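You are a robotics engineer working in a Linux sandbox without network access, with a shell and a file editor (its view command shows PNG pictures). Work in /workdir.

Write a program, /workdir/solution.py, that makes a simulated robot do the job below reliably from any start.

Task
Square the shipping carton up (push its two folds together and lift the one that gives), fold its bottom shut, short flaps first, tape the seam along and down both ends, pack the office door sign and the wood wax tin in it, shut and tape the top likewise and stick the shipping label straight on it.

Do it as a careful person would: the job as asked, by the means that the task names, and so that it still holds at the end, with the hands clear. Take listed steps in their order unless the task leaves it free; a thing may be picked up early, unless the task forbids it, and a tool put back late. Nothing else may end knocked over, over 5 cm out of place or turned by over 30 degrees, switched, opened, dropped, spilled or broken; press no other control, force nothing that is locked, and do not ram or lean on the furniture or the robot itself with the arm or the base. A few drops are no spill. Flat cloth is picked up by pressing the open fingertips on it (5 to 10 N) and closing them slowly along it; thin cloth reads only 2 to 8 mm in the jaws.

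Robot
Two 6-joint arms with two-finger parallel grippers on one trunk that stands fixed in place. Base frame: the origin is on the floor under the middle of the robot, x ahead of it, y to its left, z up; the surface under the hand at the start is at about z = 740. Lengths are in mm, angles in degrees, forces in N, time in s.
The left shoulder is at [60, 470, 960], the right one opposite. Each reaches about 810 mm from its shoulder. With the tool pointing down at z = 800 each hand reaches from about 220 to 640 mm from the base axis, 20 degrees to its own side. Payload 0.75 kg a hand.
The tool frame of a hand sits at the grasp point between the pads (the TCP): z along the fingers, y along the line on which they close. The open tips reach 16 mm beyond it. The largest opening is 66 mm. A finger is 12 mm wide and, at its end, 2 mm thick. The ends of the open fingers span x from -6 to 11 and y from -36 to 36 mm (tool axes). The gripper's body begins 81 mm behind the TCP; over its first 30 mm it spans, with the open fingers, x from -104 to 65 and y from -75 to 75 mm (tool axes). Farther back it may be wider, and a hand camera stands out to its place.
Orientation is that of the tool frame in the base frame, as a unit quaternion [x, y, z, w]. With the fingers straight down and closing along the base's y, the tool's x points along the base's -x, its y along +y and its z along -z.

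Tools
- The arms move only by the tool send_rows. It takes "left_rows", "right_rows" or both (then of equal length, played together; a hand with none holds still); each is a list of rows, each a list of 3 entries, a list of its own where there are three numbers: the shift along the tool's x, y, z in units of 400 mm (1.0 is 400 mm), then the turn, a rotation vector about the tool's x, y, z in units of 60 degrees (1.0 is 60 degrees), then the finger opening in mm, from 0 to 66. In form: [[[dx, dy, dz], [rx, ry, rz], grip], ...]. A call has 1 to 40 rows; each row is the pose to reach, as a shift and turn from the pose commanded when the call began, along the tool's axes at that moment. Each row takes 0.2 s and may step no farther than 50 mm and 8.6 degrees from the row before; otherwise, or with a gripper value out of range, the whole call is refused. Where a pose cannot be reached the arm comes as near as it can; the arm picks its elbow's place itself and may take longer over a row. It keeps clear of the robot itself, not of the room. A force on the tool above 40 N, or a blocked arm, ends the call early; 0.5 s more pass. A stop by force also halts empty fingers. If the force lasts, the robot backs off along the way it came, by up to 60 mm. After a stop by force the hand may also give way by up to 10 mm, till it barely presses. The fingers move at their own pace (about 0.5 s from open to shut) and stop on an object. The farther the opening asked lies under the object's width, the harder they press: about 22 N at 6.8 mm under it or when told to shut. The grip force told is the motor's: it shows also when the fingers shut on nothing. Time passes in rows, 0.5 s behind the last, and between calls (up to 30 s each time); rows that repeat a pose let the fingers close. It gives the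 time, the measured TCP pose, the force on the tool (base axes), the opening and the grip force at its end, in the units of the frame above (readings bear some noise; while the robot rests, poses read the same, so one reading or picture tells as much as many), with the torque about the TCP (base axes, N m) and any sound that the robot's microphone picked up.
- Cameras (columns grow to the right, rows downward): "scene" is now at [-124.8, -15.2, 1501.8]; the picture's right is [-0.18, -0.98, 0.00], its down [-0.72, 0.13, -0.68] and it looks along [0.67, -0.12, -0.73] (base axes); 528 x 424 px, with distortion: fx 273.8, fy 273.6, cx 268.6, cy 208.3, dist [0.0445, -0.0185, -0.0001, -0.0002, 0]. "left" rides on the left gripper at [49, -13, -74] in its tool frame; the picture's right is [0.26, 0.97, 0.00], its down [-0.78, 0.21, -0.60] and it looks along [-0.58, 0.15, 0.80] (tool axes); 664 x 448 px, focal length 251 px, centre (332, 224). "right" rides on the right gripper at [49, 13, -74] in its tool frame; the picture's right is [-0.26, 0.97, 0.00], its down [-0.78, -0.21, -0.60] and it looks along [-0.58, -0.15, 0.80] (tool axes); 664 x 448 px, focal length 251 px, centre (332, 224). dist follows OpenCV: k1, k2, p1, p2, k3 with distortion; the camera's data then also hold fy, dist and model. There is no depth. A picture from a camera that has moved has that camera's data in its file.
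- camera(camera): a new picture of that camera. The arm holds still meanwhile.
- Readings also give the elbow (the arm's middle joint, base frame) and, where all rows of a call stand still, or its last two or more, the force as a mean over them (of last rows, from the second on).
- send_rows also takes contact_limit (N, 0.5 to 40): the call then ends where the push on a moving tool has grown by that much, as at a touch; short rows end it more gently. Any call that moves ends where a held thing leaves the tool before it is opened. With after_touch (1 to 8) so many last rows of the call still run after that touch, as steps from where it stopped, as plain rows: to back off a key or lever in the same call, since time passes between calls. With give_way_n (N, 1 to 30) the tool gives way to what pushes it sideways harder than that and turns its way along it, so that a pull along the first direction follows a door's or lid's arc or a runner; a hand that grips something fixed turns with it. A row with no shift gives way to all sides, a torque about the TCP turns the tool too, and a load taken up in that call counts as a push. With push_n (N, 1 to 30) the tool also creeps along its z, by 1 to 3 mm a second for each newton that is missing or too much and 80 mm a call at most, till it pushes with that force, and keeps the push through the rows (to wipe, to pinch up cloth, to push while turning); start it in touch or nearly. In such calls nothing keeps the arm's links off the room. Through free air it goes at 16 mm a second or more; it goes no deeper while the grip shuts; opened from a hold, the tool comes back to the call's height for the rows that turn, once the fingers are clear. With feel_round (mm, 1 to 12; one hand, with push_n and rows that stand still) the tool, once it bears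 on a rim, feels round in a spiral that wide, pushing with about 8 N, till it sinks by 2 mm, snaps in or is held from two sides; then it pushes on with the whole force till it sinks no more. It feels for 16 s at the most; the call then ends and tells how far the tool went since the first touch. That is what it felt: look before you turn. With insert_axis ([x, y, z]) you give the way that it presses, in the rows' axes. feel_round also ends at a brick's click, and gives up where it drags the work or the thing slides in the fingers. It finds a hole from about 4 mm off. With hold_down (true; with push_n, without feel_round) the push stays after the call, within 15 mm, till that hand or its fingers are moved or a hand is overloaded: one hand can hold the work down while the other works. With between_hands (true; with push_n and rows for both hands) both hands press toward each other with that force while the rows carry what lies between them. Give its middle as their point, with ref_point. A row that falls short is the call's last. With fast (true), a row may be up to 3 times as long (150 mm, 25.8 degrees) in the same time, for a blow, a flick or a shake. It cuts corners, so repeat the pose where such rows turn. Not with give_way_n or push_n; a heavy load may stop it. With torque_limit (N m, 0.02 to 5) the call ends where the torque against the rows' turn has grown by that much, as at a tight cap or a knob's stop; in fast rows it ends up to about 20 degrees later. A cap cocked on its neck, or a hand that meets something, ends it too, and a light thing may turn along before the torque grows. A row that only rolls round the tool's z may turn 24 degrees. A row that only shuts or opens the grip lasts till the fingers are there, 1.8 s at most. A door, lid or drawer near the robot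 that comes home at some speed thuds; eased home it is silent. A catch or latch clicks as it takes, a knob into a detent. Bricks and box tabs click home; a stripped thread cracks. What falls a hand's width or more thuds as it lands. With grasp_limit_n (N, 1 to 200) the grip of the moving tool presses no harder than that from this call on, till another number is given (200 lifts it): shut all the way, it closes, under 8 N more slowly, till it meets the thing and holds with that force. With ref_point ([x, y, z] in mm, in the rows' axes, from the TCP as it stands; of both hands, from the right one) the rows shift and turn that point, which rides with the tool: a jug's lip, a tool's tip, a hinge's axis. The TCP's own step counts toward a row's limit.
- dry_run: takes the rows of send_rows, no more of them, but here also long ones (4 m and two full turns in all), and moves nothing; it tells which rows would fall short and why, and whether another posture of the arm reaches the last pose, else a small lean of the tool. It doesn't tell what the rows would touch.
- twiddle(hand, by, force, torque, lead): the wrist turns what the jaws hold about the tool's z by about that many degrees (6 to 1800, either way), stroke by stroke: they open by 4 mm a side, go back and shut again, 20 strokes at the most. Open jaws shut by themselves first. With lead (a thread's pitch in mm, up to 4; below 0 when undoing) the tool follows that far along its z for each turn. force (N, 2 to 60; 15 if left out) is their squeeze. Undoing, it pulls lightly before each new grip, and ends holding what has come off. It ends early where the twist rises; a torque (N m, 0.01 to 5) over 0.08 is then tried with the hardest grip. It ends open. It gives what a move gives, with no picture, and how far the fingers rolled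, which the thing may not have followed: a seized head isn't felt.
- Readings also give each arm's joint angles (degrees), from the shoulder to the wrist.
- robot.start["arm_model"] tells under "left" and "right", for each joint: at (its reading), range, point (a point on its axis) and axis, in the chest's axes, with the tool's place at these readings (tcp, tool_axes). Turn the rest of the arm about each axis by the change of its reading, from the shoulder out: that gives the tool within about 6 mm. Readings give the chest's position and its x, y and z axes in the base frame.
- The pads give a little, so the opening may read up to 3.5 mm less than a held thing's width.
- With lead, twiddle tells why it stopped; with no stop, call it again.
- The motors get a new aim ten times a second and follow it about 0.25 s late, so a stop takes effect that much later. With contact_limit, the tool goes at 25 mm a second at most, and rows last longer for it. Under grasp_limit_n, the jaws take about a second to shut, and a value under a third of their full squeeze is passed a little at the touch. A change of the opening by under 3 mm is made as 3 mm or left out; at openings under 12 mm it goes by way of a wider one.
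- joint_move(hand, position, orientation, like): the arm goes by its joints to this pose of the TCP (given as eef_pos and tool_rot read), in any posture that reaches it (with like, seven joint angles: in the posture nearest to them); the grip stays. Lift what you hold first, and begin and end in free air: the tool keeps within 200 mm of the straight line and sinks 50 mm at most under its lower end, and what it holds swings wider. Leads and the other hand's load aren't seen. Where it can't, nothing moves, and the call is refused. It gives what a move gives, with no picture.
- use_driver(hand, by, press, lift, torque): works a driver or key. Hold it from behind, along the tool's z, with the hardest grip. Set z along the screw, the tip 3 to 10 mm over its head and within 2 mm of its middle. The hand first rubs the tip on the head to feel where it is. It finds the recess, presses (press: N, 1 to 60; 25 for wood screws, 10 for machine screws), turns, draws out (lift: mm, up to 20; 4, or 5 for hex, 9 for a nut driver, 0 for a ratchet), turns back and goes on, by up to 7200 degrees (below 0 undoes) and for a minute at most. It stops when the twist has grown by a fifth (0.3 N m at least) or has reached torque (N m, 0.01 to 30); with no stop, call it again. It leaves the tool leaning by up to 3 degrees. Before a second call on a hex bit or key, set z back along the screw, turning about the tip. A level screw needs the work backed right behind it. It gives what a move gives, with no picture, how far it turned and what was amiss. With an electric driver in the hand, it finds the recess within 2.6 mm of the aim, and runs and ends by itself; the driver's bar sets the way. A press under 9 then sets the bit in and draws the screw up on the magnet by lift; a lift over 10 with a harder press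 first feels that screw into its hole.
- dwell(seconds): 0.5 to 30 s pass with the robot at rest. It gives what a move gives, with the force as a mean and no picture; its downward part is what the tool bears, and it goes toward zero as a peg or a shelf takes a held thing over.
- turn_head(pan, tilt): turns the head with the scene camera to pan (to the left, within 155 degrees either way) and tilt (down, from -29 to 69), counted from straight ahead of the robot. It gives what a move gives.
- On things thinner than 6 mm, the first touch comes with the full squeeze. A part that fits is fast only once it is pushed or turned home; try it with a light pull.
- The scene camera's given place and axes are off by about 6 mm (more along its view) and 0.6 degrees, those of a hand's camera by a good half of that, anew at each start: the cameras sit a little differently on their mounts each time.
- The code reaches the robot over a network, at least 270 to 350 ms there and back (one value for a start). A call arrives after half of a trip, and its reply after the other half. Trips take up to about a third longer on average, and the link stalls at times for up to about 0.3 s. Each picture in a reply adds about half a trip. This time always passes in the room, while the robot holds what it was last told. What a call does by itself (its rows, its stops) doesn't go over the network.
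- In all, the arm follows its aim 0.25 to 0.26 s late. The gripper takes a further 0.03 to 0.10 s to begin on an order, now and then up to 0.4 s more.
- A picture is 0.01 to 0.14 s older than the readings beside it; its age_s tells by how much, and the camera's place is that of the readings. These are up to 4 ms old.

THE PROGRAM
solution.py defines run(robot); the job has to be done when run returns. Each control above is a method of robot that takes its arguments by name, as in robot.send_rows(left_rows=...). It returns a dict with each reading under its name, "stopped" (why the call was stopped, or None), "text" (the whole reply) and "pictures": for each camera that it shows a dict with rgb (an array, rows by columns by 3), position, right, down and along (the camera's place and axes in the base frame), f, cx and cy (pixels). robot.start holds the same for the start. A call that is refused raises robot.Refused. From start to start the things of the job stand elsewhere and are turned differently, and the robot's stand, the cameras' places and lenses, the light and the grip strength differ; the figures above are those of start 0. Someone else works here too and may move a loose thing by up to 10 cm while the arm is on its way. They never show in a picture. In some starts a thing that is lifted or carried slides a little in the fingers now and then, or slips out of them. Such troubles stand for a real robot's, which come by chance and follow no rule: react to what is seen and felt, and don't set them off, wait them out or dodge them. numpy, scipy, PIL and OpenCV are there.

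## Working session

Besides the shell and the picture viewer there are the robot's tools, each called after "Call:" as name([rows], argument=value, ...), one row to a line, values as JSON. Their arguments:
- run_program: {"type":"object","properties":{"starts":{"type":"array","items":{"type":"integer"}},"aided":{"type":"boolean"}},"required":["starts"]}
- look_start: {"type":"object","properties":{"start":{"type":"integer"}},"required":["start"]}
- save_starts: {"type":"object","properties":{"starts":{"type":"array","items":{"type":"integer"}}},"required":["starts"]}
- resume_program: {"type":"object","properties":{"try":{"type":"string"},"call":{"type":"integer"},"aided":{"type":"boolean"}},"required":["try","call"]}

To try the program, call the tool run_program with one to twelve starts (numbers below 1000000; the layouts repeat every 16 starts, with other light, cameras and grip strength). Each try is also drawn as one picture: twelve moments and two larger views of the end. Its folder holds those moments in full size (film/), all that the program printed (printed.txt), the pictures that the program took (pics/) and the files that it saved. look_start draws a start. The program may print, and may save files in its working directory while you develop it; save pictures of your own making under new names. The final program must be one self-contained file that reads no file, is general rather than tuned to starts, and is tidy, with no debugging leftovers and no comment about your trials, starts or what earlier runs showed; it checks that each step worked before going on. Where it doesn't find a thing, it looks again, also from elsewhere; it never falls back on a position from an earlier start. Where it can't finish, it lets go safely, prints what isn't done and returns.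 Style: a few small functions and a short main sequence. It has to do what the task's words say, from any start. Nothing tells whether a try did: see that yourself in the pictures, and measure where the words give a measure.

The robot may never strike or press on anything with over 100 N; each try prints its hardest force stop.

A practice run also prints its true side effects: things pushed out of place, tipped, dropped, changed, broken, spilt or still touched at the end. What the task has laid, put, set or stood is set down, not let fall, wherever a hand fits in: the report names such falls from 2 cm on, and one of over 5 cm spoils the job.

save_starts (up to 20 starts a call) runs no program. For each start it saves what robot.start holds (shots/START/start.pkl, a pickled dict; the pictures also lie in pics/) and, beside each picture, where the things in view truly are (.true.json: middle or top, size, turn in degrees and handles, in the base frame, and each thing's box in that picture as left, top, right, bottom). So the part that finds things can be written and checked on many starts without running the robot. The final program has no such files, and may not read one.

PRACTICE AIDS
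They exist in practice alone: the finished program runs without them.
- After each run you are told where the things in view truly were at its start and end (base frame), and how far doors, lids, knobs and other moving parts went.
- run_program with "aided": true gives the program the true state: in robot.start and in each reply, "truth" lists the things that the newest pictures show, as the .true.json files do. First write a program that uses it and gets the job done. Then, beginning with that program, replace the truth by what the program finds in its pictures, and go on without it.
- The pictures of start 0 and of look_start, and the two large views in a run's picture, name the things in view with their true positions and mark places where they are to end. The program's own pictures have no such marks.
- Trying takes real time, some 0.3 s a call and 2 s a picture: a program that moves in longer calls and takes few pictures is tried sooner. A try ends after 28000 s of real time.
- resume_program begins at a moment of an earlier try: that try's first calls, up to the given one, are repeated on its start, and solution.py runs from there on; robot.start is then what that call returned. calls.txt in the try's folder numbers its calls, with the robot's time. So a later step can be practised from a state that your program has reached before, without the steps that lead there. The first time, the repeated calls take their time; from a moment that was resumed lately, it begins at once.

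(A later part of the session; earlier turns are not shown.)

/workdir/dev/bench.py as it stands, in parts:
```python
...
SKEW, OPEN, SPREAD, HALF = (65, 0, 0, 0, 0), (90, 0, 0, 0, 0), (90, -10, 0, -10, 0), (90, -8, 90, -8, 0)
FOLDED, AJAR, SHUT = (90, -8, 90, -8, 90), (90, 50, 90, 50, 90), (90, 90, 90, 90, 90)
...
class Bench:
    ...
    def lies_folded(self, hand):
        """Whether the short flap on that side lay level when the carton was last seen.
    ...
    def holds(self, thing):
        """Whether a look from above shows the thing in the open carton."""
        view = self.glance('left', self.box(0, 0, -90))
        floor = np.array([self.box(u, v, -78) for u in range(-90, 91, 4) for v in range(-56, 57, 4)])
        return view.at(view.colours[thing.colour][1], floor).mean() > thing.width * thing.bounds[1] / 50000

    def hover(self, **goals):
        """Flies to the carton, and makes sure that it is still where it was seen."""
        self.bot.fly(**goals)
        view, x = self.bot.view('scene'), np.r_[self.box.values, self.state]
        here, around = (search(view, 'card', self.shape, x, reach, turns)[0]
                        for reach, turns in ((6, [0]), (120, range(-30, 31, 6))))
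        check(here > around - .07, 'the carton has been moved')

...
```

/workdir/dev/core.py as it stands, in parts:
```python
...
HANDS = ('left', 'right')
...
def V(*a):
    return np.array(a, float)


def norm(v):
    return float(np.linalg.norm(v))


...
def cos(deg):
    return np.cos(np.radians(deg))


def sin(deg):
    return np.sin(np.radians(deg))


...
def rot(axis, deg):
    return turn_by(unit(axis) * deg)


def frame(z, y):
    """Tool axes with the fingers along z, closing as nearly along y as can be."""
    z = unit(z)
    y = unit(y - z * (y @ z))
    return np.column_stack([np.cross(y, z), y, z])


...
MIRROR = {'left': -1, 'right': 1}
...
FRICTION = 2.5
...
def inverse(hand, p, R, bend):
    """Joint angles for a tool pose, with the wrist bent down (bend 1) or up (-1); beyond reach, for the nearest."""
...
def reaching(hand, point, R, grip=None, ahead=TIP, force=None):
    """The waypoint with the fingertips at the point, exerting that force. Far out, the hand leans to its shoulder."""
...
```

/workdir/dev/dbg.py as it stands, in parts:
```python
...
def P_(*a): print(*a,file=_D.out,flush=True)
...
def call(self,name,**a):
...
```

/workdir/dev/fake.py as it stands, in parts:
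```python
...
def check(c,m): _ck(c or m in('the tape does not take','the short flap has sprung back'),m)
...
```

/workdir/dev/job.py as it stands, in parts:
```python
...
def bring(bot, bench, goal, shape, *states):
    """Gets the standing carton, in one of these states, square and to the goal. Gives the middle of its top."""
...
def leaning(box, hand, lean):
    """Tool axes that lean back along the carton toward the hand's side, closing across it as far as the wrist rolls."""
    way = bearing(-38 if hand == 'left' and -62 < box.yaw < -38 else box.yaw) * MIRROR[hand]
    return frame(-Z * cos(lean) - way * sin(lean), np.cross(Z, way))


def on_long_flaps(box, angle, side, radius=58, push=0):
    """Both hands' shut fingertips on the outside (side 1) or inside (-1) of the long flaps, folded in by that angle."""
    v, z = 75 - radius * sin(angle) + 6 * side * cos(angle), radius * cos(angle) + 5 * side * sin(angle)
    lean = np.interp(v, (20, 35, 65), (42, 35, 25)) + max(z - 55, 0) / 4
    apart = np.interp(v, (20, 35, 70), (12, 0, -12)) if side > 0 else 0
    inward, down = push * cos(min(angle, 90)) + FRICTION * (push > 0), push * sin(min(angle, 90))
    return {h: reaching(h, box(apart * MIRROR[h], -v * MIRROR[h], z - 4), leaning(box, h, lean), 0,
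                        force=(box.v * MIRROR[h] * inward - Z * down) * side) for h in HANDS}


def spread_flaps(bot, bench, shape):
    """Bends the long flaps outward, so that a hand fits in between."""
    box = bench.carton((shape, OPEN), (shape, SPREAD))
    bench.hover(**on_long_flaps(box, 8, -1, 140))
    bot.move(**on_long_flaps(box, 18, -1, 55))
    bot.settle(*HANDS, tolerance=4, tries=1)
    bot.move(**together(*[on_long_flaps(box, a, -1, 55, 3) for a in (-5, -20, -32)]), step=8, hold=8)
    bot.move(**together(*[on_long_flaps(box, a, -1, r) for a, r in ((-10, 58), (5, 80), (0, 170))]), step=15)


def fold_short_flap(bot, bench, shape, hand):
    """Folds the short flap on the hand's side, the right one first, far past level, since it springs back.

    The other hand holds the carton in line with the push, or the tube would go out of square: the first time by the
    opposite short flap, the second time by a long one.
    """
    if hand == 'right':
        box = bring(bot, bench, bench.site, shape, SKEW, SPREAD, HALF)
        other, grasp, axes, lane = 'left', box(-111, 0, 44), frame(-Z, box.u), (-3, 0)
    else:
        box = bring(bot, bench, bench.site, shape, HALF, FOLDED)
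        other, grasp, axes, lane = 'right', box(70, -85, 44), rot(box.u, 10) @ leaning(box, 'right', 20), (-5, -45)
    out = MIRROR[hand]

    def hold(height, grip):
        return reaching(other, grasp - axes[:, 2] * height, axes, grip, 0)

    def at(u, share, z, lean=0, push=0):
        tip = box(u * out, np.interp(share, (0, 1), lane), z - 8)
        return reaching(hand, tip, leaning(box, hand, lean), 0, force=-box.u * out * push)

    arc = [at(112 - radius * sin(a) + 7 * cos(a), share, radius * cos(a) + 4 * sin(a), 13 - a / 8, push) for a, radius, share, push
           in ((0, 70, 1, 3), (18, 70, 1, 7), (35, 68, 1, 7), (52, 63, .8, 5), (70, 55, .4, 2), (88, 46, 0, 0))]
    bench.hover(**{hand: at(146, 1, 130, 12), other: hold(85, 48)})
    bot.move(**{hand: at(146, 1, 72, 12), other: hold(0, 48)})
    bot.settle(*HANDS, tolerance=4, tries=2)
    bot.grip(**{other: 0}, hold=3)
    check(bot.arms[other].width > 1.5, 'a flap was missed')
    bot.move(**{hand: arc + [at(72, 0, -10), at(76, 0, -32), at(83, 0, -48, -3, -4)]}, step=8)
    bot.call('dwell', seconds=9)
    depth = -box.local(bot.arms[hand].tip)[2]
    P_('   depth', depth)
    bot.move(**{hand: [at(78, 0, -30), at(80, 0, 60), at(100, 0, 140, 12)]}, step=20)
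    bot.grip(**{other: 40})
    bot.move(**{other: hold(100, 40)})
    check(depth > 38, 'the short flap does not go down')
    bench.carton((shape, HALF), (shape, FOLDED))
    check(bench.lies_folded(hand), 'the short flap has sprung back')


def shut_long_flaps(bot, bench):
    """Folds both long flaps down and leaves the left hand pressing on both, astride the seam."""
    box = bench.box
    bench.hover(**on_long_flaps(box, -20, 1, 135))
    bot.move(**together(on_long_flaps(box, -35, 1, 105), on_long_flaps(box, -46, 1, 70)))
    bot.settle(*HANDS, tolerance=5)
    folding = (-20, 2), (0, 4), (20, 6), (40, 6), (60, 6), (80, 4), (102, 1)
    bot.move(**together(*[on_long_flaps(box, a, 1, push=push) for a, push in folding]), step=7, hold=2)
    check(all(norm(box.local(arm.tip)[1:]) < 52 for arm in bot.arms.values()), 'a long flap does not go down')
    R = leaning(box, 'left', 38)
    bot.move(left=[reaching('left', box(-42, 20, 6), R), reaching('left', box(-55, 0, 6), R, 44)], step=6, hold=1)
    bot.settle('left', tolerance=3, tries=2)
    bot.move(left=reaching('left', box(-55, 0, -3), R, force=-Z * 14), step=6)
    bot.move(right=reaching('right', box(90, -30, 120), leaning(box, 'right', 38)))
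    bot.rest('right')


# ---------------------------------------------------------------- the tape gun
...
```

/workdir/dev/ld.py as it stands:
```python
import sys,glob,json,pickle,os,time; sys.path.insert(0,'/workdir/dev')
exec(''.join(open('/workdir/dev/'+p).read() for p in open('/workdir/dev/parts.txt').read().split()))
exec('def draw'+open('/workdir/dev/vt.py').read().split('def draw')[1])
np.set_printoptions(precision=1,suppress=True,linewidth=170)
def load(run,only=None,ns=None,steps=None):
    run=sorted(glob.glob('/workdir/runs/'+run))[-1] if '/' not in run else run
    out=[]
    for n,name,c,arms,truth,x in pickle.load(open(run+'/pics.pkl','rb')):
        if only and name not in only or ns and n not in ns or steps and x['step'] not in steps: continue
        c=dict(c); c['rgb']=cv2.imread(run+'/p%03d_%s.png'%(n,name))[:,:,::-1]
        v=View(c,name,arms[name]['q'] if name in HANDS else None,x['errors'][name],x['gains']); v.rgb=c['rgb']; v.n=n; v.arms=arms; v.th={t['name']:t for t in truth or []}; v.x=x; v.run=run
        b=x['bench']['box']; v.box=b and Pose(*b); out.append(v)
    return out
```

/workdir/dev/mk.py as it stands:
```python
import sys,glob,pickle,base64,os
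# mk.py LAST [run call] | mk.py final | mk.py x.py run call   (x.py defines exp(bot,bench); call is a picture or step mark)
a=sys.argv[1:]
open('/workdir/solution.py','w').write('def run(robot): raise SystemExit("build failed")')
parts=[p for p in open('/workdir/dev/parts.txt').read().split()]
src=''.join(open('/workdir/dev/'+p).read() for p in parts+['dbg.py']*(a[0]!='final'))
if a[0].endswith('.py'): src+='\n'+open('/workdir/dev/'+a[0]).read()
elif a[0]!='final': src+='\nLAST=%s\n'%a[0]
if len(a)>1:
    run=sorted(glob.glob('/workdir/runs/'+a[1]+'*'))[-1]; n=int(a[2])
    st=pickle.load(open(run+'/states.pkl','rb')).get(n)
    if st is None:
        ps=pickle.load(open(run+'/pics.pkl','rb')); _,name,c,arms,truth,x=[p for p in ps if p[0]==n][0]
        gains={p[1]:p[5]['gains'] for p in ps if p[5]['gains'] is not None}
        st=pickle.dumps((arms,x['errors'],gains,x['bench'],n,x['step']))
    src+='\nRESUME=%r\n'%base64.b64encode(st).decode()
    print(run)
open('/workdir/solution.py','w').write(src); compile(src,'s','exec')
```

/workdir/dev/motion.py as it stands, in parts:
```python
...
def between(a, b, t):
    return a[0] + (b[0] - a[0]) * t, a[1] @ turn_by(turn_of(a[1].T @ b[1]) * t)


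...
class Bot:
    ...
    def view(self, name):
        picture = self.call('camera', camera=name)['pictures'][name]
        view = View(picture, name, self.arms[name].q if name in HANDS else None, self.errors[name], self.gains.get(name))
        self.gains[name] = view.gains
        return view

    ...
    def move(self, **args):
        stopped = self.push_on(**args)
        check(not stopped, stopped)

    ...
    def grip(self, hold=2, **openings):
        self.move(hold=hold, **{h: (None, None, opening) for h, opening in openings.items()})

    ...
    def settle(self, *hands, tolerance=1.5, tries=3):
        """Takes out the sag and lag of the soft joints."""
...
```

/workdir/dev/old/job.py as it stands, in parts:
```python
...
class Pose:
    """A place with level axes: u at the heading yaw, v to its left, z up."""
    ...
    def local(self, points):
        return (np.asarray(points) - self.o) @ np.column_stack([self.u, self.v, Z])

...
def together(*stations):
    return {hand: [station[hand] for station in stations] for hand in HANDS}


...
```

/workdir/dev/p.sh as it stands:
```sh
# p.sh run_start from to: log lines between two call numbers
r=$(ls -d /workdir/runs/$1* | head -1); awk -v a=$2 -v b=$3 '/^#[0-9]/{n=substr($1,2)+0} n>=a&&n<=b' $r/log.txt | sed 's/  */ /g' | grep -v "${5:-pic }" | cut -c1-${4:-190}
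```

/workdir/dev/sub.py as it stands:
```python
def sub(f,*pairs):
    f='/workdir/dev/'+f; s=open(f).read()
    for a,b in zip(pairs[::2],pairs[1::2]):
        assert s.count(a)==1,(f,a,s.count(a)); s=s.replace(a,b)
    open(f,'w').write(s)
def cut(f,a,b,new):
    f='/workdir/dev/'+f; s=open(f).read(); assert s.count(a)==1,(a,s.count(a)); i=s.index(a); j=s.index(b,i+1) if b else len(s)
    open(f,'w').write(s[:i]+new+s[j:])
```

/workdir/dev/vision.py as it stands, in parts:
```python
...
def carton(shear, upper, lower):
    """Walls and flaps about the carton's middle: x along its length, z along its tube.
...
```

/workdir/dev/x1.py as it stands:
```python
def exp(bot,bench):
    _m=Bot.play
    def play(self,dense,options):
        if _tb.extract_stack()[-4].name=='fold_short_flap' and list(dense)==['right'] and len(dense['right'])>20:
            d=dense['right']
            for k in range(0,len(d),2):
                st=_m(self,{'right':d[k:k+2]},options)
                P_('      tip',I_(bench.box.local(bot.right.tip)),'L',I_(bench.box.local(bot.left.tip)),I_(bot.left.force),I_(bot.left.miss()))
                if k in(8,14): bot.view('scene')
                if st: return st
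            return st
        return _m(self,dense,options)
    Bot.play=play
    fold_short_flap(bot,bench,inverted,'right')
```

```bash
cd /workdir/dev; python3 - <<'E'
from sub import sub,cut
cut('job.py',"def fold_short_flap","def shut_long_flaps",'''def fold_short_flap(bot, bench, shape, hand):
    """Folds the short flap on the hand's side, the right one first, far past level, since it springs back.

    The open tube easily goes out of square. So the first flap is pushed with a finger's pad, which doesn't slip, while
    the other hand holds the opposite flap. The second one is pushed near the long flap that the other hand holds.
    """
    if hand == 'right':
        box = bring(bot, bench, bench.site, shape, SKEW, SPREAD, HALF)
        other, grasp, axes = 'left', box(-111, 0, 44), frame(-Z, box.u)
        first, last = V(0, -90, 44), V(-2, 0, 0)
    else:
        box = bring(bot, bench, bench.site, shape, HALF, FOLDED)
        other, grasp, axes = 'right', box(70, -85, 44), rot(box.u, 10) @ leaning(box, 'right', 20)
        first, last = V(-45, 0, 0), V(-2, 0, 0)
    out = MIRROR[hand]

    def hold(height, grip):
        return reaching(other, grasp - axes[:, 2] * height, axes, grip, 0)

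    def at(u, share, z, lean=0, push=0):
        lane, roll, opening = last + (first - last) * share
        R = leaning(box, hand, lean) @ rot(Z, roll)
        return reaching(hand, box(u * out, lane, z - 8) + R[:, 1] * opening / 2, R, opening, force=-box.u * out * push)

    arc = [at(112 - radius * sin(a) + 7 * cos(a), share, radius * cos(a) + 4 * sin(a), 13 - a / 8, push)
           for a, radius, share, push
           in ((0, 64, 1, 3), (18, 64, 1, 6), (35, 64, 1, 6), (52, 60, 1, 4), (70, 54, .5, 2), (88, 46, 0, 0))]
    bench.hover(**{hand: at(135, 1, 130, 12), other: hold(85, 48)})
    bot.move(**{hand: at(135, 1, 66, 12), other: hold(0, 48)})
    bot.settle(*HANDS, tolerance=4, tries=2)
    bot.grip(**{other: 0}, hold=3)
    check(bot.arms[other].width > 1.5, 'a flap was missed')
    bot.move(**{hand: arc}, step=8, turn=5)
    check(box.local(bot.arms[hand].tip)[2] < 20, 'the short flap does not fold')
    bot.settle(hand, tolerance=5, tries=1)
    bot.move(**{hand: [at(72, 0, -10), at(76, 0, -32), at(83, 0, -48, -3, -4)]}, step=8)
    bot.call('dwell', seconds=9)
    depth = -box.local(bot.arms[hand].tip)[2]
    P_('   depth', depth)
    bot.move(**{hand: [at(78, 0, -30), at(80, 0, 60), at(100, 0, 140, 12)]}, step=20)
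    bot.grip(**{other: 40})
    bot.move(**{other: hold(100, 40)})
    check(depth > 38, 'the short flap does not go down')
    bench.carton((shape, HALF), (shape, FOLDED))
    check(bench.lies_folded(hand), 'the short flap has sprung back')


''')
E
cat > a.py <<'E'
from ld import *
for yaw in (-25,-35,-47):
  for x in (340,400):
    box=Pose(x,-90,yaw,921)
    R=leaning(box,'right',12)@rot(Z,-90)
    print(yaw,x,R[:,1]@box.u,inverse('right',box(113,0,70),R,1))
E
python3 a.py; sed -i 's/if k in(8,14): bot.view(.scene.)/pass/; s/len(dense\[.right.\])>20/len(dense["right"])>16/' x1.py; cd ..; python3 dev/mk.py x1.py 081_start6 155
```

```text
-25 340 -0.9781476007338057 [ 36.8  36.2  50.   10.7  99.4 -26.9]
-25 400 -0.9781476007338057 [ 33.2  50.7  24.4  10.9 111.  -28.4]
-35 340 -0.9781476007338058 [ 35.6  29.6  61.3  11.3  93.1 -19.2]
-35 400 -0.9781476007338058 [ 32.   45.5  33.2  11.5 105.8 -20.3]
-47 340 -0.9781476007338057 [34.7 22.5 72.8 11.9 86.5 -9.2]
-47 400 -0.9781476007338057 [ 30.9  34.6  52.8  11.8  95.  -11.3]
/workdir/runs/081_start6
```

Call:
resume_program(try="081_start6", call=155, aided=true)

```text
start 6: the program ran to its end; ended at 448 s after 37 calls; force stops 0; side effects: none; picture: runs/084_start6/film.png
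truly, at the start (base frame, mm): office door sign middle [460.0, -29.0, 752.0], turned -26.0 degrees; shipping carton inside top [504.0, -234.0, 818.0], turned -108.0 degrees; wood wax tin middle [385.0, 156.0, 753.0], turned 91.0 degrees; shipping label middle [550.0, 151.0, 815.0], turned -115.0 degrees; shipping carton back bottom flap middle [415.0, -363.0, 751.0], turned to 0.0 degrees (shut 90.0, open 0.0); shipping carton back wall middle [500.0, -391.0, 751.0], turned to 178.0 degrees (shut 90.0, open 0.0); shipping carton front bottom flap middle [462.0, -221.0, 742.0], turned to 0.0 degrees (shut 90.0, open 0.0); label feeder middle [574.0, 140.0, 777.0], turned -115.0 degrees; shipping carton left bottom flap middle [476.0, -189.0, 748.0], turned to 0.0 degrees (shut 90.0, open 0.0); shipping carton left wall middle [557.0, -215.0, 748.0], turned to 2.0 degrees (shut 90.0, open 0.0); shipping carton back top flap middle [585.0, -418.0, 751.0], turned to 0.0 degrees (shut 90.0, open 0.0); shipping carton front top flap middle [631.0, -276.0, 742.0], turned to 0.0 degrees (shut 90.0, open 0.0); shipping carton left top flap middle [638.0, -241.0, 748.0], turned to 0.0 degrees (shut 90.0, open 0.0); red tape gun middle [534.0, -641.0, 769.0], turned 24.0 degrees
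truly, at the end (base frame, mm): shipping carton middle [449.0, -31.0, 866.0], turned 145.0 degrees; office door sign middle [569.0, 301.0, 752.0], turned 0.0 degrees; shipping carton inside top [405.0, -93.0, 911.0], turned 145.0 degrees; wood wax tin middle [402.0, 301.0, 753.0], turned 136.0 degrees; shipping label middle [550.0, 151.0, 815.0], turned -115.0 degrees; shipping carton back bottom flap middle [355.0, -159.0, 955.0], turned to -7.9 degrees (shut 90.0, open 0.0); shipping carton back wall middle [358.0, -154.0, 866.0], turned to 90.9 degrees (shut 90.0, open 0.0); shipping carton left bottom flap middle [464.0, -135.0, 909.0], turned to 95.7 degrees (shut 90.0, open 0.0)
truly, parts that move: shipping carton back bottom flap turns from 90 (shut) to 0 (open) degrees: 0 at the start, -8 to 0 on the way, -7.9 at the end; shipping carton back wall turns from 90 (shut) to 0 (open) degrees: 178 at the start, 86.6 to 178 on the way, 90.9 at the end; shipping carton front bottom flap turns from 90 (shut) to 0 (open) degrees: 0 at the start, -7.8 to 0 on the way, -7.7 at the end; shipping carton left bottom flap turns from 90 (shut) to 0 (open) degrees: 0 at the start, -1 to 158.4 on the way, 95.7 at the end; shipping carton left wall turns from 90 (shut) to 0 (open) degrees: 2 at the start, 2 to 93.4 on the way, 89.1 at the end; shipping carton back top flap turns from 90 (shut) to 0 (open) degrees: 0 at the start, 0 to 1.5 on the way, 0.9 at the end; shipping carton front top flap turns from 90 (shut) to 0 (open) degrees: 0 at the start, -0.5 to 0.4 on the way, 0.4 at the end; shipping carton left top flap turns from 90 (shut) to 0 (open) degrees: 0 at the start, 0 to 0 on the way, 0 at the end
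step 6 447s
```

```bash
cd /workdir; sh dev/p.sh 084_start6 163 200 150 | sed 's/fold_short_flap//; s/Bbf=-8 //; s/fbf=-8 //; s/ L \[.*//' | tr '\n' ' ' | sed 's/#/\n#/g' | head -30
```

```text
#163 392s  L[312 -20 955] e[2 4 -10] F[-4 8 -2] w48 R[494 -159 990] e[0 -2 -9] F[-5 -2 -2] w44 Btf=1 C[443 -24 866] y144 t90 fbf 
#164 393s  L[311 -23 962] e[0 0 -3] F[-3 9 -1] w48 R[496 -158 997] e[1 -1 -2] F[-6 -3 -2] w44 Btf=1 C[443 -24 866] y144 t90 fbf= 
#165 395s  L[309 -24 963] e[-1 0 -2] F[-4 7 0] w2 Btf=1 C[447 -28 866] y144 t90 lw=91 
#166 396s  R[487 -148 997] e[2 -1 -1] F[-1 0 0] w44 Btf=1 C[447 -28 866] y144 t90 lw=90  tip [102 2 61] 
#167 397s  R[477 -140 997] e[2 -2 -1] F[-5 -5 -2] w44 Btf=1 C[447 -28 866] y144 t90 lw=90  tip [89 3 61] 
#168 399s  R[473 -135 991] e[7 -5 -6] F[6 2 3] w44 Btf=1 C[447 -28 866] y144 t90 lbf=7 lw=90  tip [83 4 54] 
#169 400s  R[468 -132 990] e[12 -10 -6] F[7 0 2] w44 Btf=1 C[445 -28 867] y145 t90 lbf=11 lw=89  tip [77 3 53] 
#170 401s  R[459 -125 986] e[13 -10 -6] F[8 2 4] w44 Btf=1 C[445 -28 866] y145 t90 lbf=22 lw=89  tip [65 4 50] 
#171 402s  R[448 -117 979] e[13 -9 -8] F[9 2 4] w44 Btf=1 C[445 -28 866] y145 t90 lbf=36 lw=89  tip [52 4 42] 
#172 404s  R[441 -112 971] e[9 -5 -5] F[8 3 4] w44 Btf=1 C[445 -28 866] y145 t90 lbf=48 lw=89  tip [44 4 35] 
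#173 405s  R[440 -111 964] e[9 -5 -5] F[8 1 3] w23 Btf=1 C[444 -28 866] y145 t90 lbf=58 lw=89  tip [44 4 27] 
#174 407s  R[441 -111 963] e[6 -4 -3] F[5 1 3] w23 Btf=1 C[444 -28 866] y145 t90 lbf=60 lw=89  tip [44 5 26] 
#175 408s  R[442 -110 961] e[5 -2 0] F[2 0 2] w23 Btf=1 C[444 -28 866] y145 t90 lbf=61 lw=89  tip [45 6 24] 
#176 409s  R[444 -111 961] e[3 -2 4] F[0 -2 3] w22 Btf=2 C[444 -28 866] y145 t90 lbf=61 lw=89  tip [47 7 24] 
#177 411s  R[445 -110 958] e[1 0 5] F[-2 -3 4] w24 Btf=1 C[445 -29 866] y145 t90 lbf=64 lw=88  tip [47 8 21] 
#178 412s  R[441 -103 955] e[-5 9 5] F[-3 -1 3] w0 Btf=1 C[449 -31 866] y145 t90 lbf=71 lw=88  tip [41 11 18] 
#179 414s  R[441 -105 945] e[-8 11 -1] F[2 4 4] w0 Btf=1 C[449 -31 866] y145 t90 lbf=78 lw=88  tip [41 10 8] 
#180 415s  R[442 -108 937] e[-8 11 -6] F[1 3 2] w0 Btf=1 C[449 -31 866] y145 t90 lbf=84 lw=88  tip [44 7 0] 
#181 416s  R[444 -112 935] e[-8 11 -5] F[4 6 2] w0 C[449 -31 866] y145 t90 lbf=87 lw=88  tip [48 6 -2] 
#182 417s  R[446 -115 932] e[-8 11 -4] F[2 6 4] w0 C[449 -31 866] y145 t90 lbf=89 lw=88  tip [52 4 -5] 
#183 418s  R[447 -118 928] e[-7 11 -6] F[4 6 3] w0 C[449 -31 866] y145 t90 lbf=92 lw=88  tip [54 2 -9] 
#184 420s  R[453 -127 934] e[0 2 -1] F[2 5 3] w0 C[449 -31 866] y145 t90 lbf=87 lw=89 
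#185 422s  R[472 -142 892] e[-5 7 10] F[-3 2 3] w0 C[449 -31 866] y145 t90 lbf=154 lw=89  depth 46.833031854680826 
#187 436s  R[489 -158 1070] e[8 -6 2] F[-4 -3 -3] w0 C[449 -31 867] y145 t90 lbf=96 lw=89 
#188 437s  L[309 -26 963] e[-1 -2 -2] F[0 0 0] w40 C[449 -31 866] y145 t90 lbf=96 lw=89 
#189 439s  L[311 -28 1047] e[0 -5 -18] F[0 -1 -2] w40 C[449 -31 866] y145 t90 lbf=96 lw=89 
#190 445s carton L[256 328 1069] e[1 -2 -2] F[2 -2 2] w40 R[287 -416 1070] e[0 2 -3] F[2 1 1] w0 C[449 -31 866] y145 t90 lbf=96 lw=89 
#191 447s carton L[241 429 1069] e[1 -1 -1] F[1 -2 1] w40 R[231 -490 1068] e[1 0 -2] F[1 0 2] w0 C[449 -31 866] y145 t90 lbf=96  CARTON inverted 0.85 [399 -91 -36 87 -8 90 -7 2] err [-6 2 -1] C[449 -31 866] y145 t90 lbf=96 === end 6 
#192 447s 
```

```bash
cd /workdir/dev; python3 - <<'E'
from sub import sub,cut
cut('job.py',"""        other, grasp, axes = 'left', box(-111, 0, 44)""","""    bot.call('dwell', seconds=9)""",'''        other, grasp, axes = 'left', box(-111, 0, 44), frame(-Z, box.u)
        lane, astride = 0, (44, -90)
    else:
        box = bring(bot, bench, bench.site, shape, HALF, FOLDED)
        other, grasp, axes = 'right', box(70, -85, 44), rot(box.u, 10) @ leaning(box, 'right', 20)
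        lane, astride = -45, (0, 0)
    out = MIRROR[hand]

    def hold(height, grip):
        return reaching(other, grasp - axes[:, 2] * height, axes, grip, 0)

    def at(u, z, lean=0, push=0, opening=0, roll=0):
        tip, R = box(u * out, np.interp(z, (5, 45), (-2, lane)), z - 8), leaning(box, hand, lean) @ rot(Z, roll)
        return reaching(hand, tip + R[:, 1] * opening / 2, R, opening, force=-box.u * out * push)

    arc = [at(112 - radius * sin(a) + 7 * cos(a), radius * cos(a) + 4 * sin(a), 13, push, *astride)
           for a, radius, push in ((0, 58, 3), (18, 58, 6), (35, 58, 6), (52, 56, 4), (70, 52, 2), (90, 48, 0))]
    bench.hover(**{hand: at(135, 130, 13, 0, *astride), other: hold(85, 48)})
    bot.move(**{hand: at(135, 60, 13, 0, *astride), other: hold(0, 48)})
    bot.settle(*HANDS, tolerance=4, tries=2)
    bot.grip(**{other: 0}, hold=3)
    check(bot.arms[other].width > 1.5, 'a flap was missed')
    bot.move(**{hand: arc + [at(68, 2, 3, 0, astride[0]), at(68, 2, 3)]}, step=8)
    check(box.local(bot.arms[hand].tip)[2] < 15, 'the short flap does not fold')
    bot.settle(hand, tolerance=5, tries=1)
    bot.move(**{hand: [at(72, -10), at(76, -32), at(83, -48, -3, -4)]}, step=8)
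''')
sub('job.py',"[at(78, 0, -30), at(80, 0, 60), at(100, 0, 140, 12)]","[at(78, -30), at(80, 5), at(80, 60), at(100, 140, 12)]")
E
grep -n "at(78, -30)" job.py
```

```text
384:    bot.move(**{hand: [at(78, -30), at(80, 5), at(80, 60), at(100, 140, 12)]}, step=20)
```

```bash
cd /workdir; python3 dev/mk.py 8 081_start6 155
```

```text
/workdir/runs/081_start6
```

Call:
resume_program(try="081_start6", call=155, aided=true)

```text
start 6: the program ran to its end; ended at 494 s after 40 calls; force stops 0; side effects: none; picture: runs/085_start6/film.png
truly, at the start (base frame, mm): office door sign middle [460.0, -29.0, 752.0], turned -26.0 degrees; shipping carton inside top [504.0, -234.0, 818.0], turned -108.0 degrees; wood wax tin middle [385.0, 156.0, 753.0], turned 91.0 degrees; shipping label middle [550.0, 151.0, 815.0], turned -115.0 degrees; shipping carton back bottom flap middle [415.0, -363.0, 751.0], turned to 0.0 degrees (shut 90.0, open 0.0); shipping carton back wall middle [500.0, -391.0, 751.0], turned to 178.0 degrees (shut 90.0, open 0.0); shipping carton front bottom flap middle [462.0, -221.0, 742.0], turned to 0.0 degrees (shut 90.0, open 0.0); label feeder middle [574.0, 140.0, 777.0], turned -115.0 degrees; shipping carton left bottom flap middle [476.0, -189.0, 748.0], turned to 0.0 degrees (shut 90.0, open 0.0); shipping carton left wall middle [557.0, -215.0, 748.0], turned to 2.0 degrees (shut 90.0, open 0.0); shipping carton back top flap middle [585.0, -418.0, 751.0], turned to 0.0 degrees (shut 90.0, open 0.0); shipping carton front top flap middle [631.0, -276.0, 742.0], turned to 0.0 degrees (shut 90.0, open 0.0); shipping carton left top flap middle [638.0, -241.0, 748.0], turned to 0.0 degrees (shut 90.0, open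 0.0); red tape gun middle [534.0, -641.0, 769.0], turned 24.0 degrees
truly, at the end (base frame, mm): shipping carton middle [447.0, -27.0, 866.0], turned 144.0 degrees; office door sign middle [569.0, 301.0, 752.0], turned 0.0 degrees; shipping carton inside top [402.0, -89.0, 911.0], turned 144.0 degrees; wood wax tin middle [402.0, 301.0, 753.0], turned 136.0 degrees; shipping label middle [550.0, 151.0, 815.0], turned -115.0 degrees; shipping carton back bottom flap middle [358.0, -159.0, 955.0], turned to -7.9 degrees (shut 90.0, open 0.0); shipping carton back wall middle [361.0, -154.0, 866.0], turned to 88.0 degrees (shut 90.0, open 0.0); shipping carton left bottom flap middle [462.0, -135.0, 913.0], turned to 90.3 degrees (shut 90.0, open 0.0)
truly, parts that move: shipping carton back bottom flap turns from 90 (shut) to 0 (open) degrees: 0 at the start, -9.2 to 0 on the way, -7.9 at the end; shipping carton back wall turns from 90 (shut) to 0 (open) degrees: 178 at the start, 86.6 to 178 on the way, 88 at the end; shipping carton front bottom flap turns from 90 (shut) to 0 (open) degrees: 0 at the start, -9.2 to 0 on the way, -8 at the end; shipping carton left bottom flap turns from 90 (shut) to 0 (open) degrees: 0 at the start, -1 to 150 on the way, 90.3 at the end; shipping carton left wall turns from 90 (shut) to 0 (open) degrees: 2 at the start, 2 to 93.4 on the way, 92 at the end; shipping carton back top flap turns from 90 (shut) to 0 (open) degrees: 0 at the start, -0.3 to 3 on the way, 0.1 at the end; shipping carton front top flap turns from 90 (shut) to 0 (open) degrees: 0 at the start, -0.4 to 2.6 on the way, 0.5 at the end; shipping carton left top flap turns from 90 (shut) to 0 (open) degrees: 0 at the start, 0 to 0 on the way, 0 at the end
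step 8 493s
```

```bash
cd /workdir; sh dev/p.sh 085_start6 163 200 170 "pic \|carton L" | sed 's/fold_short_flap//'
```

```text
#163 392s  L[312 -20 955] e[2 4 -10] F[-3 7 -2] w48 R[494 -160 983] e[-1 -3 -11] F[-6 -3 -2] w44 Bbf=-8 Btf=1 C[443 -24 866] y144 t90 fbf=-8 lw=93
#164 393s  L[311 -24 962] e[0 0 -3] F[-3 9 -1] w48 R[496 -157 992] e[1 0 -2] F[-6 -4 -2] w44 Bbf=-8 Btf=1 C[443 -24 866] y144 t90 fbf=-8 lw=93
#165 395s  L[309 -24 962] e[-1 -1 -3] F[-4 7 0] w2 Bbf=-8 Btf=1 C[447 -28 866] y144 t90 fbf=-8 lw=91
#166 403s  R[456 -126 926] e[1 4 -5] F[6 5 4] w0 Bbf=-8 Btf=3 C[446 -29 866] y143 t90 fbf=-8 lbf=96 lw=91
#167 404s  R[455 -129 929] e[-1 1 -2] F[5 5 2] w0 Bbf=-8 Btf=3 C[446 -31 866] y143 t90 fbf=-8 lbf=92 lw=92
#168 407s  R[466 -139 892] e[-11 10 10] F[-2 2 3] w0 Bbf=-8 Btf=2 C[446 -31 866] y143 t90 fbf=-8 lbf=148 lw=92
 depth 47.29150088382869
#170 420s  R[483 -150 1059] e[1 1 -9] F[-1 0 -2] w0 Bbf=-8 Btf=2 C[448 -31 866] y143 t90 fbf=-8 lbf=90 lw=91
#171 422s  L[310 -25 962] e[-1 -1 -3] F[-3 6 -1] w40 Bbf=-8 Btf=2 C[448 -31 866] y143 t90 fbf=-8 lbf=90 lw=91
#172 423s  L[311 -27 1046] e[1 -3 -19] F[0 0 -2] w40 Bbf=-8 Btf=2 C[448 -31 866] y143 t90 fbf=-8 lbf=90 lw=91
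 CARTON inverted 0.86 [399 -92 -37 89 -8 90 -7 2] err [-2 1 0] Bbf=-8 C[448 -31 866] y143 t90 lbf=90
=== 7 fold the second short bottom flap #175 432s
 CARTON inverted 0.87 [399 -92 -37 89 -8 90 -7 2] err [-2 1 0] Bbf=-8 C[448 -31 866] y143 t90 lbf=90
#177 439s  L[248 215 1056] e[-1 4 -9] F[-2 3 -2] w0 R[417 -234 1035] e[-1 -4 -8] F[-4 -2 -2] w48 Bbf=-8 Btf=2 C[448 -31 866] y143 t90 fbf=-8 lbf=90 lw=91
#178 445s  L[262 2 1049] e[3 3 -11] F[-2 6 -3] w0 R[417 -233 1036] e[-1 -3 -7] F[-3 -2 -1] w48 Bbf=-8 Btf=2 C[448 -31 866] y143 t90 fbf=-8 lbf=90 lw=91
#179 447s  L[263 -42 1047] e[3 2 -12] F[-2 7 -3] w0 R[417 -233 1036] e[-1 -3 -8] F[-3 -2 0] w48 Bbf=-8 Btf=2 C[448 -31 866] y143 t90 fbf=-8 lbf=90 lw=91
#181 449s  L[263 -43 974] e[2 1 -15] F[2 -5 1] w0 R[404 -203 960] e[1 -2 -5] F[1 0 2] w48 Bbf=-8 Btf=2 C[448 -31 866] y143 t90 fbf=-8 lbf=90 lw=91
#182 450s  L[261 -43 973] e[0 1 -15] F[3 -3 0] w0 R[403 -202 959] e[0 -1 -6] F[1 0 0] w48 Bbf=-8 Btf=2 C[448 -31 866] y143 t90 fbf=-8 lbf=90 lw=91
#183 451s  L[261 -44 981] e[0 0 -7] F[1 -1 -2] w0 R[401 -202 959] e[-2 -1 -6] F[-1 0 -2] w48 Bbf=-8 Btf=2 C[448 -31 866] y143 t90 fbf=-8 lbf=90 lw=91
#184 453s  R[402 -202 961] e[-1 0 -4] F[2 1 0] w2 Bbf=-8 Btf=1 C[448 -32 867] y143 t90 fbf=-8 lbf=90 lw=91
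#185 458s  L[328 -57 945] e[-14 -7 15] F[-4 5 4] w0 Bbf=-9 C[461 -40 867] y142 t90 fbf=-8 ftf=2 lbf=90 lw=88 rbf=63
#186 459s  L[331 -56 941] e[-11 -6 10] F[-3 -2 7] w0 Bbf=-9 C[461 -40 867] y142 t90 fbf=-8 ftf=3 lbf=90 lw=88 rbf=70
#187 462s  L[335 -39 887] e[12 5 8] F[3 -4 4] w0 Bbf=-9 C[443 -25 868] y143 t90 fbf=-9 lbf=90 lw=92 rbf=146
 depth 55.282008407076546
#189 475s  L[298 -59 1052] e[10 4 -15] F[2 -3 0] w0 Bbf=-9 C[444 -27 868] y143 t90 fbf=-8 lbf=90 lw=92 rbf=90
#190 477s  R[400 -199 963] e[-3 3 -2] F[1 1 -1] w40 Bbf=-8 C[447 -27 866] y144 t90 fbf=-8 lbf=90 lw=92 rbf=90
#191 478s  R[419 -233 1050] e[-1 2 -8] F[0 0 -1] w40 Bbf=-8 C[447 -27 866] y144 t90 fbf=-8 lbf=90 lw=92 rbf=90
 CARTON inverted 0.84 [398 -89 -36 90 -8 90 -8 90] err [-4 0 0] Bbf=-8 C[447 -27 866] y144 t90 lbf=90
=== end 8 #195 493s
```

```bash
cd /workdir/dev; python3 - <<'E'
from sub import sub,cut
sub('job.py',"""    check(box.local(bot.arms[hand].tip)[2] < 15, 'the short flap does not fold')
    bot.settle(hand, tolerance=5, tries=1)
    bot.move(**{hand: [at(72, -10), at(76, -32), at(83, -48, -3, -4)]}, step=8)
""","""    bot.move(**{hand: [at(72, -10), at(76, -32), at(83, -48, -3, -4)]}, step=8)
""","np.interp(z, (5, 45), (-2, lane))","np.interp(z, (12, 48), (0, lane))")
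E
cat > x1.py <<'E'
def exp(bot,bench):
    box = bench.carton((inverted, OPEN), (inverted, SPREAD))
    bench.hover(**on_long_flaps(box, 8, -1, 140))
    bot.move(**on_long_flaps(box, 18, -1, 55))
    bot.settle(*HANDS, tolerance=4, tries=1)
    bot.move(**together(*[on_long_flaps(box, a, -1, 55, 3) for a in (-5, -20, -32)]), step=8, hold=8)
    bot.move(**together(*[on_long_flaps(box, a, -1, r) for a, r in ((-10, 58), (5, 80), (5,100))]), step=15)
    bot.view('right'); bot.view('scene'); bot.view('left')
    bot.grip(left=14,right=14)
    bot.view('right'); bot.view('scene')
E
cd ..; python3 dev/mk.py x1.py 081_start3 148
```

```text
/workdir/runs/081_start3
```

Call:
resume_program(try="081_start3", call=148, aided=true)

```text
start 3: the program ran to its end; ended at 373 s after 15 calls; force stops 0; side effects: none; picture: runs/086_start3/film.png
truly, at the start (base frame, mm): shipping carton middle [494.0, -210.0, 742.0], turned -81.0 degrees; office door sign middle [368.0, 7.0, 752.0], turned 87.0 degrees; shipping carton inside top [450.0, -217.0, 818.0], turned -81.0 degrees; wood wax tin middle [475.0, -27.0, 753.0], turned -56.0 degrees; shipping label middle [505.0, 170.0, 815.0], turned -102.0 degrees; shipping carton front bottom flap middle [406.0, -224.0, 742.0], turned to 0.0 degrees (shut 90.0, open 0.0); shipping carton left bottom flap middle [404.0, -189.0, 748.0], turned to 0.0 degrees (shut 90.0, open 0.0); shipping carton back bottom flap middle [430.0, -372.0, 751.0], turned to 0.0 degrees (shut 90.0, open 0.0); shipping carton left wall middle [488.0, -175.0, 748.0], turned to 2.0 degrees (shut 90.0, open 0.0); shipping carton back wall middle [518.0, -358.0, 751.0], turned to 178.0 degrees (shut 90.0, open 0.0); label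 feeder middle [530.0, 164.0, 777.0], turned -102.0 degrees; shipping carton left top flap middle [572.0, -161.0, 748.0], turned to 0.0 degrees (shut 90.0, open 0.0); shipping carton front top flap middle [581.0, -195.0, 742.0], turned to 0.0 degrees (shut 90.0, open 0.0); shipping carton back top flap middle [605.0, -343.0, 751.0], turned to 0.0 degrees (shut 90.0, open 0.0); red tape gun middle [492.0, -563.0, 769.0], turned 14.0 degrees
truly, at the end (base frame, mm): shipping carton middle [390.0, -26.0, 866.0], turned 144.0 degrees; office door sign middle [390.0, 326.0, 752.0], turned 179.0 degrees; shipping carton inside top [346.0, -88.0, 911.0], turned 144.0 degrees; wood wax tin middle [553.0, 326.0, 753.0], turned -6.0 degrees; shipping label middle [505.0, 170.0, 815.0], turned -102.0 degrees; shipping carton front bottom flap middle [394.0, -21.0, 955.0], turned to -8.9 degrees (shut 90.0, open 0.0); shipping carton back bottom flap middle [308.0, -162.0, 955.0], turned to -7.8 degrees (shut 90.0, open 0.0); shipping carton left bottom flap middle [442.0, -157.0, 951.0], turned to -0.1 degrees (shut 90.0, open 0.0); shipping carton right bottom flap middle [261.0, -27.0, 951.0], turned to 1.4 degrees (shut 90.0, open 0.0); shipping carton back wall middle [311.0, -157.0, 866.0], turned to 85.4 degrees (shut 90.0, open 0.0); shipping carton right wall middle [260.0, -26.0, 866.0], turned to 94.6 degrees (shut 90.0, open 0.0); shipping carton left wall middle [441.0, -157.0, 866.0], turned to 94.6 degrees (shut 90.0, open 0.0); shipping carton front top flap middle [390.0, -26.0, 778.0], turned to 0.4 degrees (shut 90.0, open 0.0); shipping carton back top flap middle [311.0, -157.0, 778.0], turned to -0.3 degrees (shut 90.0, open 0.0); shipping carton right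 top flap middle [260.0, -26.0, 782.0], turned to -0.0 degrees (shut 90.0, open 0.0); shipping carton left top flap middle [441.0, -157.0, 782.0], turned to 0.0 degrees (shut 90.0, open 0.0)
truly, parts that move: shipping carton front bottom flap turns from 90 (shut) to 0 (open) degrees: 0 at the start, -22.4 to 0.2 on the way, -8.9 at the end; shipping carton left bottom flap turns from 90 (shut) to 0 (open) degrees: 0 at the start, -1.2 to 1.1 on the way, -0.1 at the end; shipping carton back bottom flap turns from 90 (shut) to 0 (open) degrees: 0 at the start, -20.9 to 0 on the way, -7.8 at the end; shipping carton left wall turns from 90 (shut) to 0 (open) degrees: 2 at the start, 2 to 135 on the way, 94.6 at the end; shipping carton back wall turns from 90 (shut) to 0 (open) degrees: 178 at the start, 45 to 178 on the way, 85.4 at the end; shipping carton left top flap turns from 90 (shut) to 0 (open) degrees: 0 at the start, 0 to 0 on the way, 0 at the end; shipping carton front top flap turns from 90 (shut) to 0 (open) degrees: 0 at the start, 0 to 1.4 on the way, 0.4 at the end; shipping carton back top flap turns from 90 (shut) to 0 (open) degrees: 0 at the start, -2 to 0 on the way, -0.3 at the end
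step 5 372s
```

```bash
cd /workdir; sh dev/p.sh 086_start3 154 200 190 "xx"
```

```text
#154 360s exp L[365 -40 969] e[-4 0 -13] F[-2 6 -1] w0 R[341 -144 968] e[1 -3 -13] F[4 4 0] w0 Bbf=-2 C[389 -25 866] y154 t90 fbf=-1 ftf=1 lw=88 rbf=2
#155 362s exp L[368 -42 977] e[-1 -2 -5] F[-2 5 -1] w0 R[339 -142 973] e[0 -1 -8] F[3 0 -2] w0 Bbf=-2 C[389 -26 866] y154 t90 fbf=-1 ftf=1 lw=88 rbf=2
#156 366s exp L[383 -9 970] e[-22 -24 -7] F[-2 -12 1] w0 R[315 -177 977] e[-5 12 0] F[7 10 0] w0 Bbf=-21 C[381 -26 866] y145 t90 fbf=-22 lw=98 rbf=2
#157 368s exp L[378 -34 1014] e[7 -2 -15] F[4 -5 2] w0 R[335 -149 1030] e[-3 0 1] F[-4 -2 -1] w0 Bbf=-8 C[390 -26 866] y144 t90 fbf=-9 lw=95 rbf=1
#158 pic right
#159 pic scene
#160 pic left
#161 372s exp L[378 -34 1015] e[7 -1 -14] F[2 -3 0] w14 R[335 -150 1031] e[-3 0 2] F[-4 -3 -2] w14 Bbf=-8 C[390 -26 866] y144 t90 fbf=-9 lw=95 rbf=1
#162 pic right
#163 pic scene
=== end 5 #163 372s
```

```bash
cd /workdir/dev; python3 - <<'E'
from sub import sub,cut
cut('job.py',"def on_long_flaps","def fold_short_flap",'''def spread_flaps(bot, bench, shape):
    """Bends the long flaps outward with the backs of the fingers, so that a hand fits in between."""
    box = bench.carton((shape, OPEN), (shape, SPREAD))

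    def at(v, z, push=0):
        return {h: reaching(h, box(0, -v * m, z), rot(box.u, 15 * m) @ leaning(box, h, 25), 0,
                            force=-(box.v * m + Z * .3) * push) for h, m in MIRROR.items()}

    bench.hover(**at(55, 135))
    bot.move(**at(48, 48))
    bot.settle(*HANDS, tolerance=4, tries=1)
    bot.move(**together(at(60, 46, 4), at(88, 44, 7)), step=6, hold=8)
    bot.move(**together(at(55, 50), at(55, 170)), step=15)


''')
cut('job.py',"def shut_long_flaps","    check(all(norm(box.local(arm.tip)",'''def shut_long_flaps(bot, bench):
    """Folds both long flaps down at once and leaves the left hand pressing on both, astride the seam."""
    box = bench.box

    def at(angle, radius=58, push=0):
        v, z = 75 - radius * sin(angle) + 6 * cos(angle), radius * cos(angle) + 5 * sin(angle)
        lean, apart = np.interp(v, (20, 35, 65), (42, 35, 25)) + max(z - 55, 0) / 4, np.interp(v, (20, 35, 70), (12, 0, -12))
        inward, down = push * cos(min(angle, 90)) + FRICTION * (push > 0), push * sin(min(angle, 90))
        return {h: reaching(h, box(apart * m, -v * m, z - 4), leaning(box, h, lean), 0, force=box.v * m * inward - Z * down)
                for h, m in MIRROR.items()}

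    bench.hover(**at(-20, 135))
    bot.move(**together(at(-35, 105), at(-46, 70)))
    bot.settle(*HANDS, tolerance=5)
    folding = (-20, 2), (0, 4), (20, 6), (40, 6), (60, 6), (80, 4), (102, 1)
    bot.move(**together(*[at(angle, push=push) for angle, push in folding]), step=7, hold=2)
''')
E
cd ..; python3 dev/mk.py 8 081_start3 148
```

```text
/workdir/runs/081_start3
```

Call:
resume_program(try="081_start3", call=148, aided=true)

```text
start 3: the program ran to its end; ended at 493 s after 46 calls; force stops 0; side effects: none; picture: runs/087_start3/film.png
truly, at the start (base frame, mm): shipping carton middle [494.0, -210.0, 742.0], turned -81.0 degrees; office door sign middle [368.0, 7.0, 752.0], turned 87.0 degrees; shipping carton inside top [450.0, -217.0, 818.0], turned -81.0 degrees; wood wax tin middle [475.0, -27.0, 753.0], turned -56.0 degrees; shipping label middle [505.0, 170.0, 815.0], turned -102.0 degrees; shipping carton front bottom flap middle [406.0, -224.0, 742.0], turned to 0.0 degrees (shut 90.0, open 0.0); shipping carton left bottom flap middle [404.0, -189.0, 748.0], turned to 0.0 degrees (shut 90.0, open 0.0); shipping carton back bottom flap middle [430.0, -372.0, 751.0], turned to 0.0 degrees (shut 90.0, open 0.0); shipping carton left wall middle [488.0, -175.0, 748.0], turned to 2.0 degrees (shut 90.0, open 0.0); shipping carton back wall middle [518.0, -358.0, 751.0], turned to 178.0 degrees (shut 90.0, open 0.0); label feeder middle [530.0, 164.0, 777.0], turned -102.0 degrees; shipping carton left top flap middle [572.0, -161.0, 748.0], turned to 0.0 degrees (shut 90.0, open 0.0); shipping carton front top flap middle [581.0, -195.0, 742.0], turned to 0.0 degrees (shut 90.0, open 0.0); shipping carton back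 top flap middle [605.0, -343.0, 751.0], turned to 0.0 degrees (shut 90.0, open 0.0); red tape gun middle [492.0, -563.0, 769.0], turned 14.0 degrees
truly, at the end (base frame, mm): shipping carton middle [386.0, -20.0, 866.0], turned 145.0 degrees; office door sign middle [390.0, 326.0, 752.0], turned 179.0 degrees; shipping carton inside top [342.0, -82.0, 911.0], turned 145.0 degrees; wood wax tin middle [553.0, 326.0, 753.0], turned -6.0 degrees; shipping label middle [505.0, 170.0, 815.0], turned -102.0 degrees; shipping carton back bottom flap middle [299.0, -154.0, 955.0], turned to -9.7 degrees (shut 90.0, open 0.0); shipping carton back wall middle [303.0, -149.0, 866.0], turned to 87.7 degrees (shut 90.0, open 0.0); red tape gun middle [492.0, -563.0, 769.0], turned 14.0 degrees; shipping carton left bottom flap middle [404.0, -128.0, 915.0], turned to 86.7 degrees (shut 90.0, open 0.0); shipping carton left wall middle [436.0, -148.0, 866.0], turned to 92.3 degrees (shut 90.0, open 0.0)
truly, parts that move: shipping carton front bottom flap turns from 90 (shut) to 0 (open) degrees: 0 at the start, -32.9 to 0 on the way, -14.8 at the end; shipping carton left bottom flap turns from 90 (shut) to 0 (open) degrees: 0 at the start, -0.1 to 144.2 on the way, 86.7 at the end; shipping carton back bottom flap turns from 90 (shut) to 0 (open) degrees: 0 at the start, -29.8 to 0 on the way, -9.7 at the end; shipping carton left wall turns from 90 (shut) to 0 (open) degrees: 2 at the start, 2 to 100.8 on the way, 92.3 at the end; shipping carton back wall turns from 90 (shut) to 0 (open) degrees: 178 at the start, 79.2 to 178 on the way, 87.7 at the end; shipping carton left top flap turns from 90 (shut) to 0 (open) degrees: 0 at the start, 0 to 0 on the way, 0 at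 the end; shipping carton front top flap turns from 90 (shut) to 0 (open) degrees: 0 at the start, -0.1 to 1.5 on the way, 0.7 at the end; shipping carton back top flap turns from 90 (shut) to 0 (open) degrees: 0 at the start, -0.5 to 2.4 on the way, 0.8 at the end
step 8 492s
```

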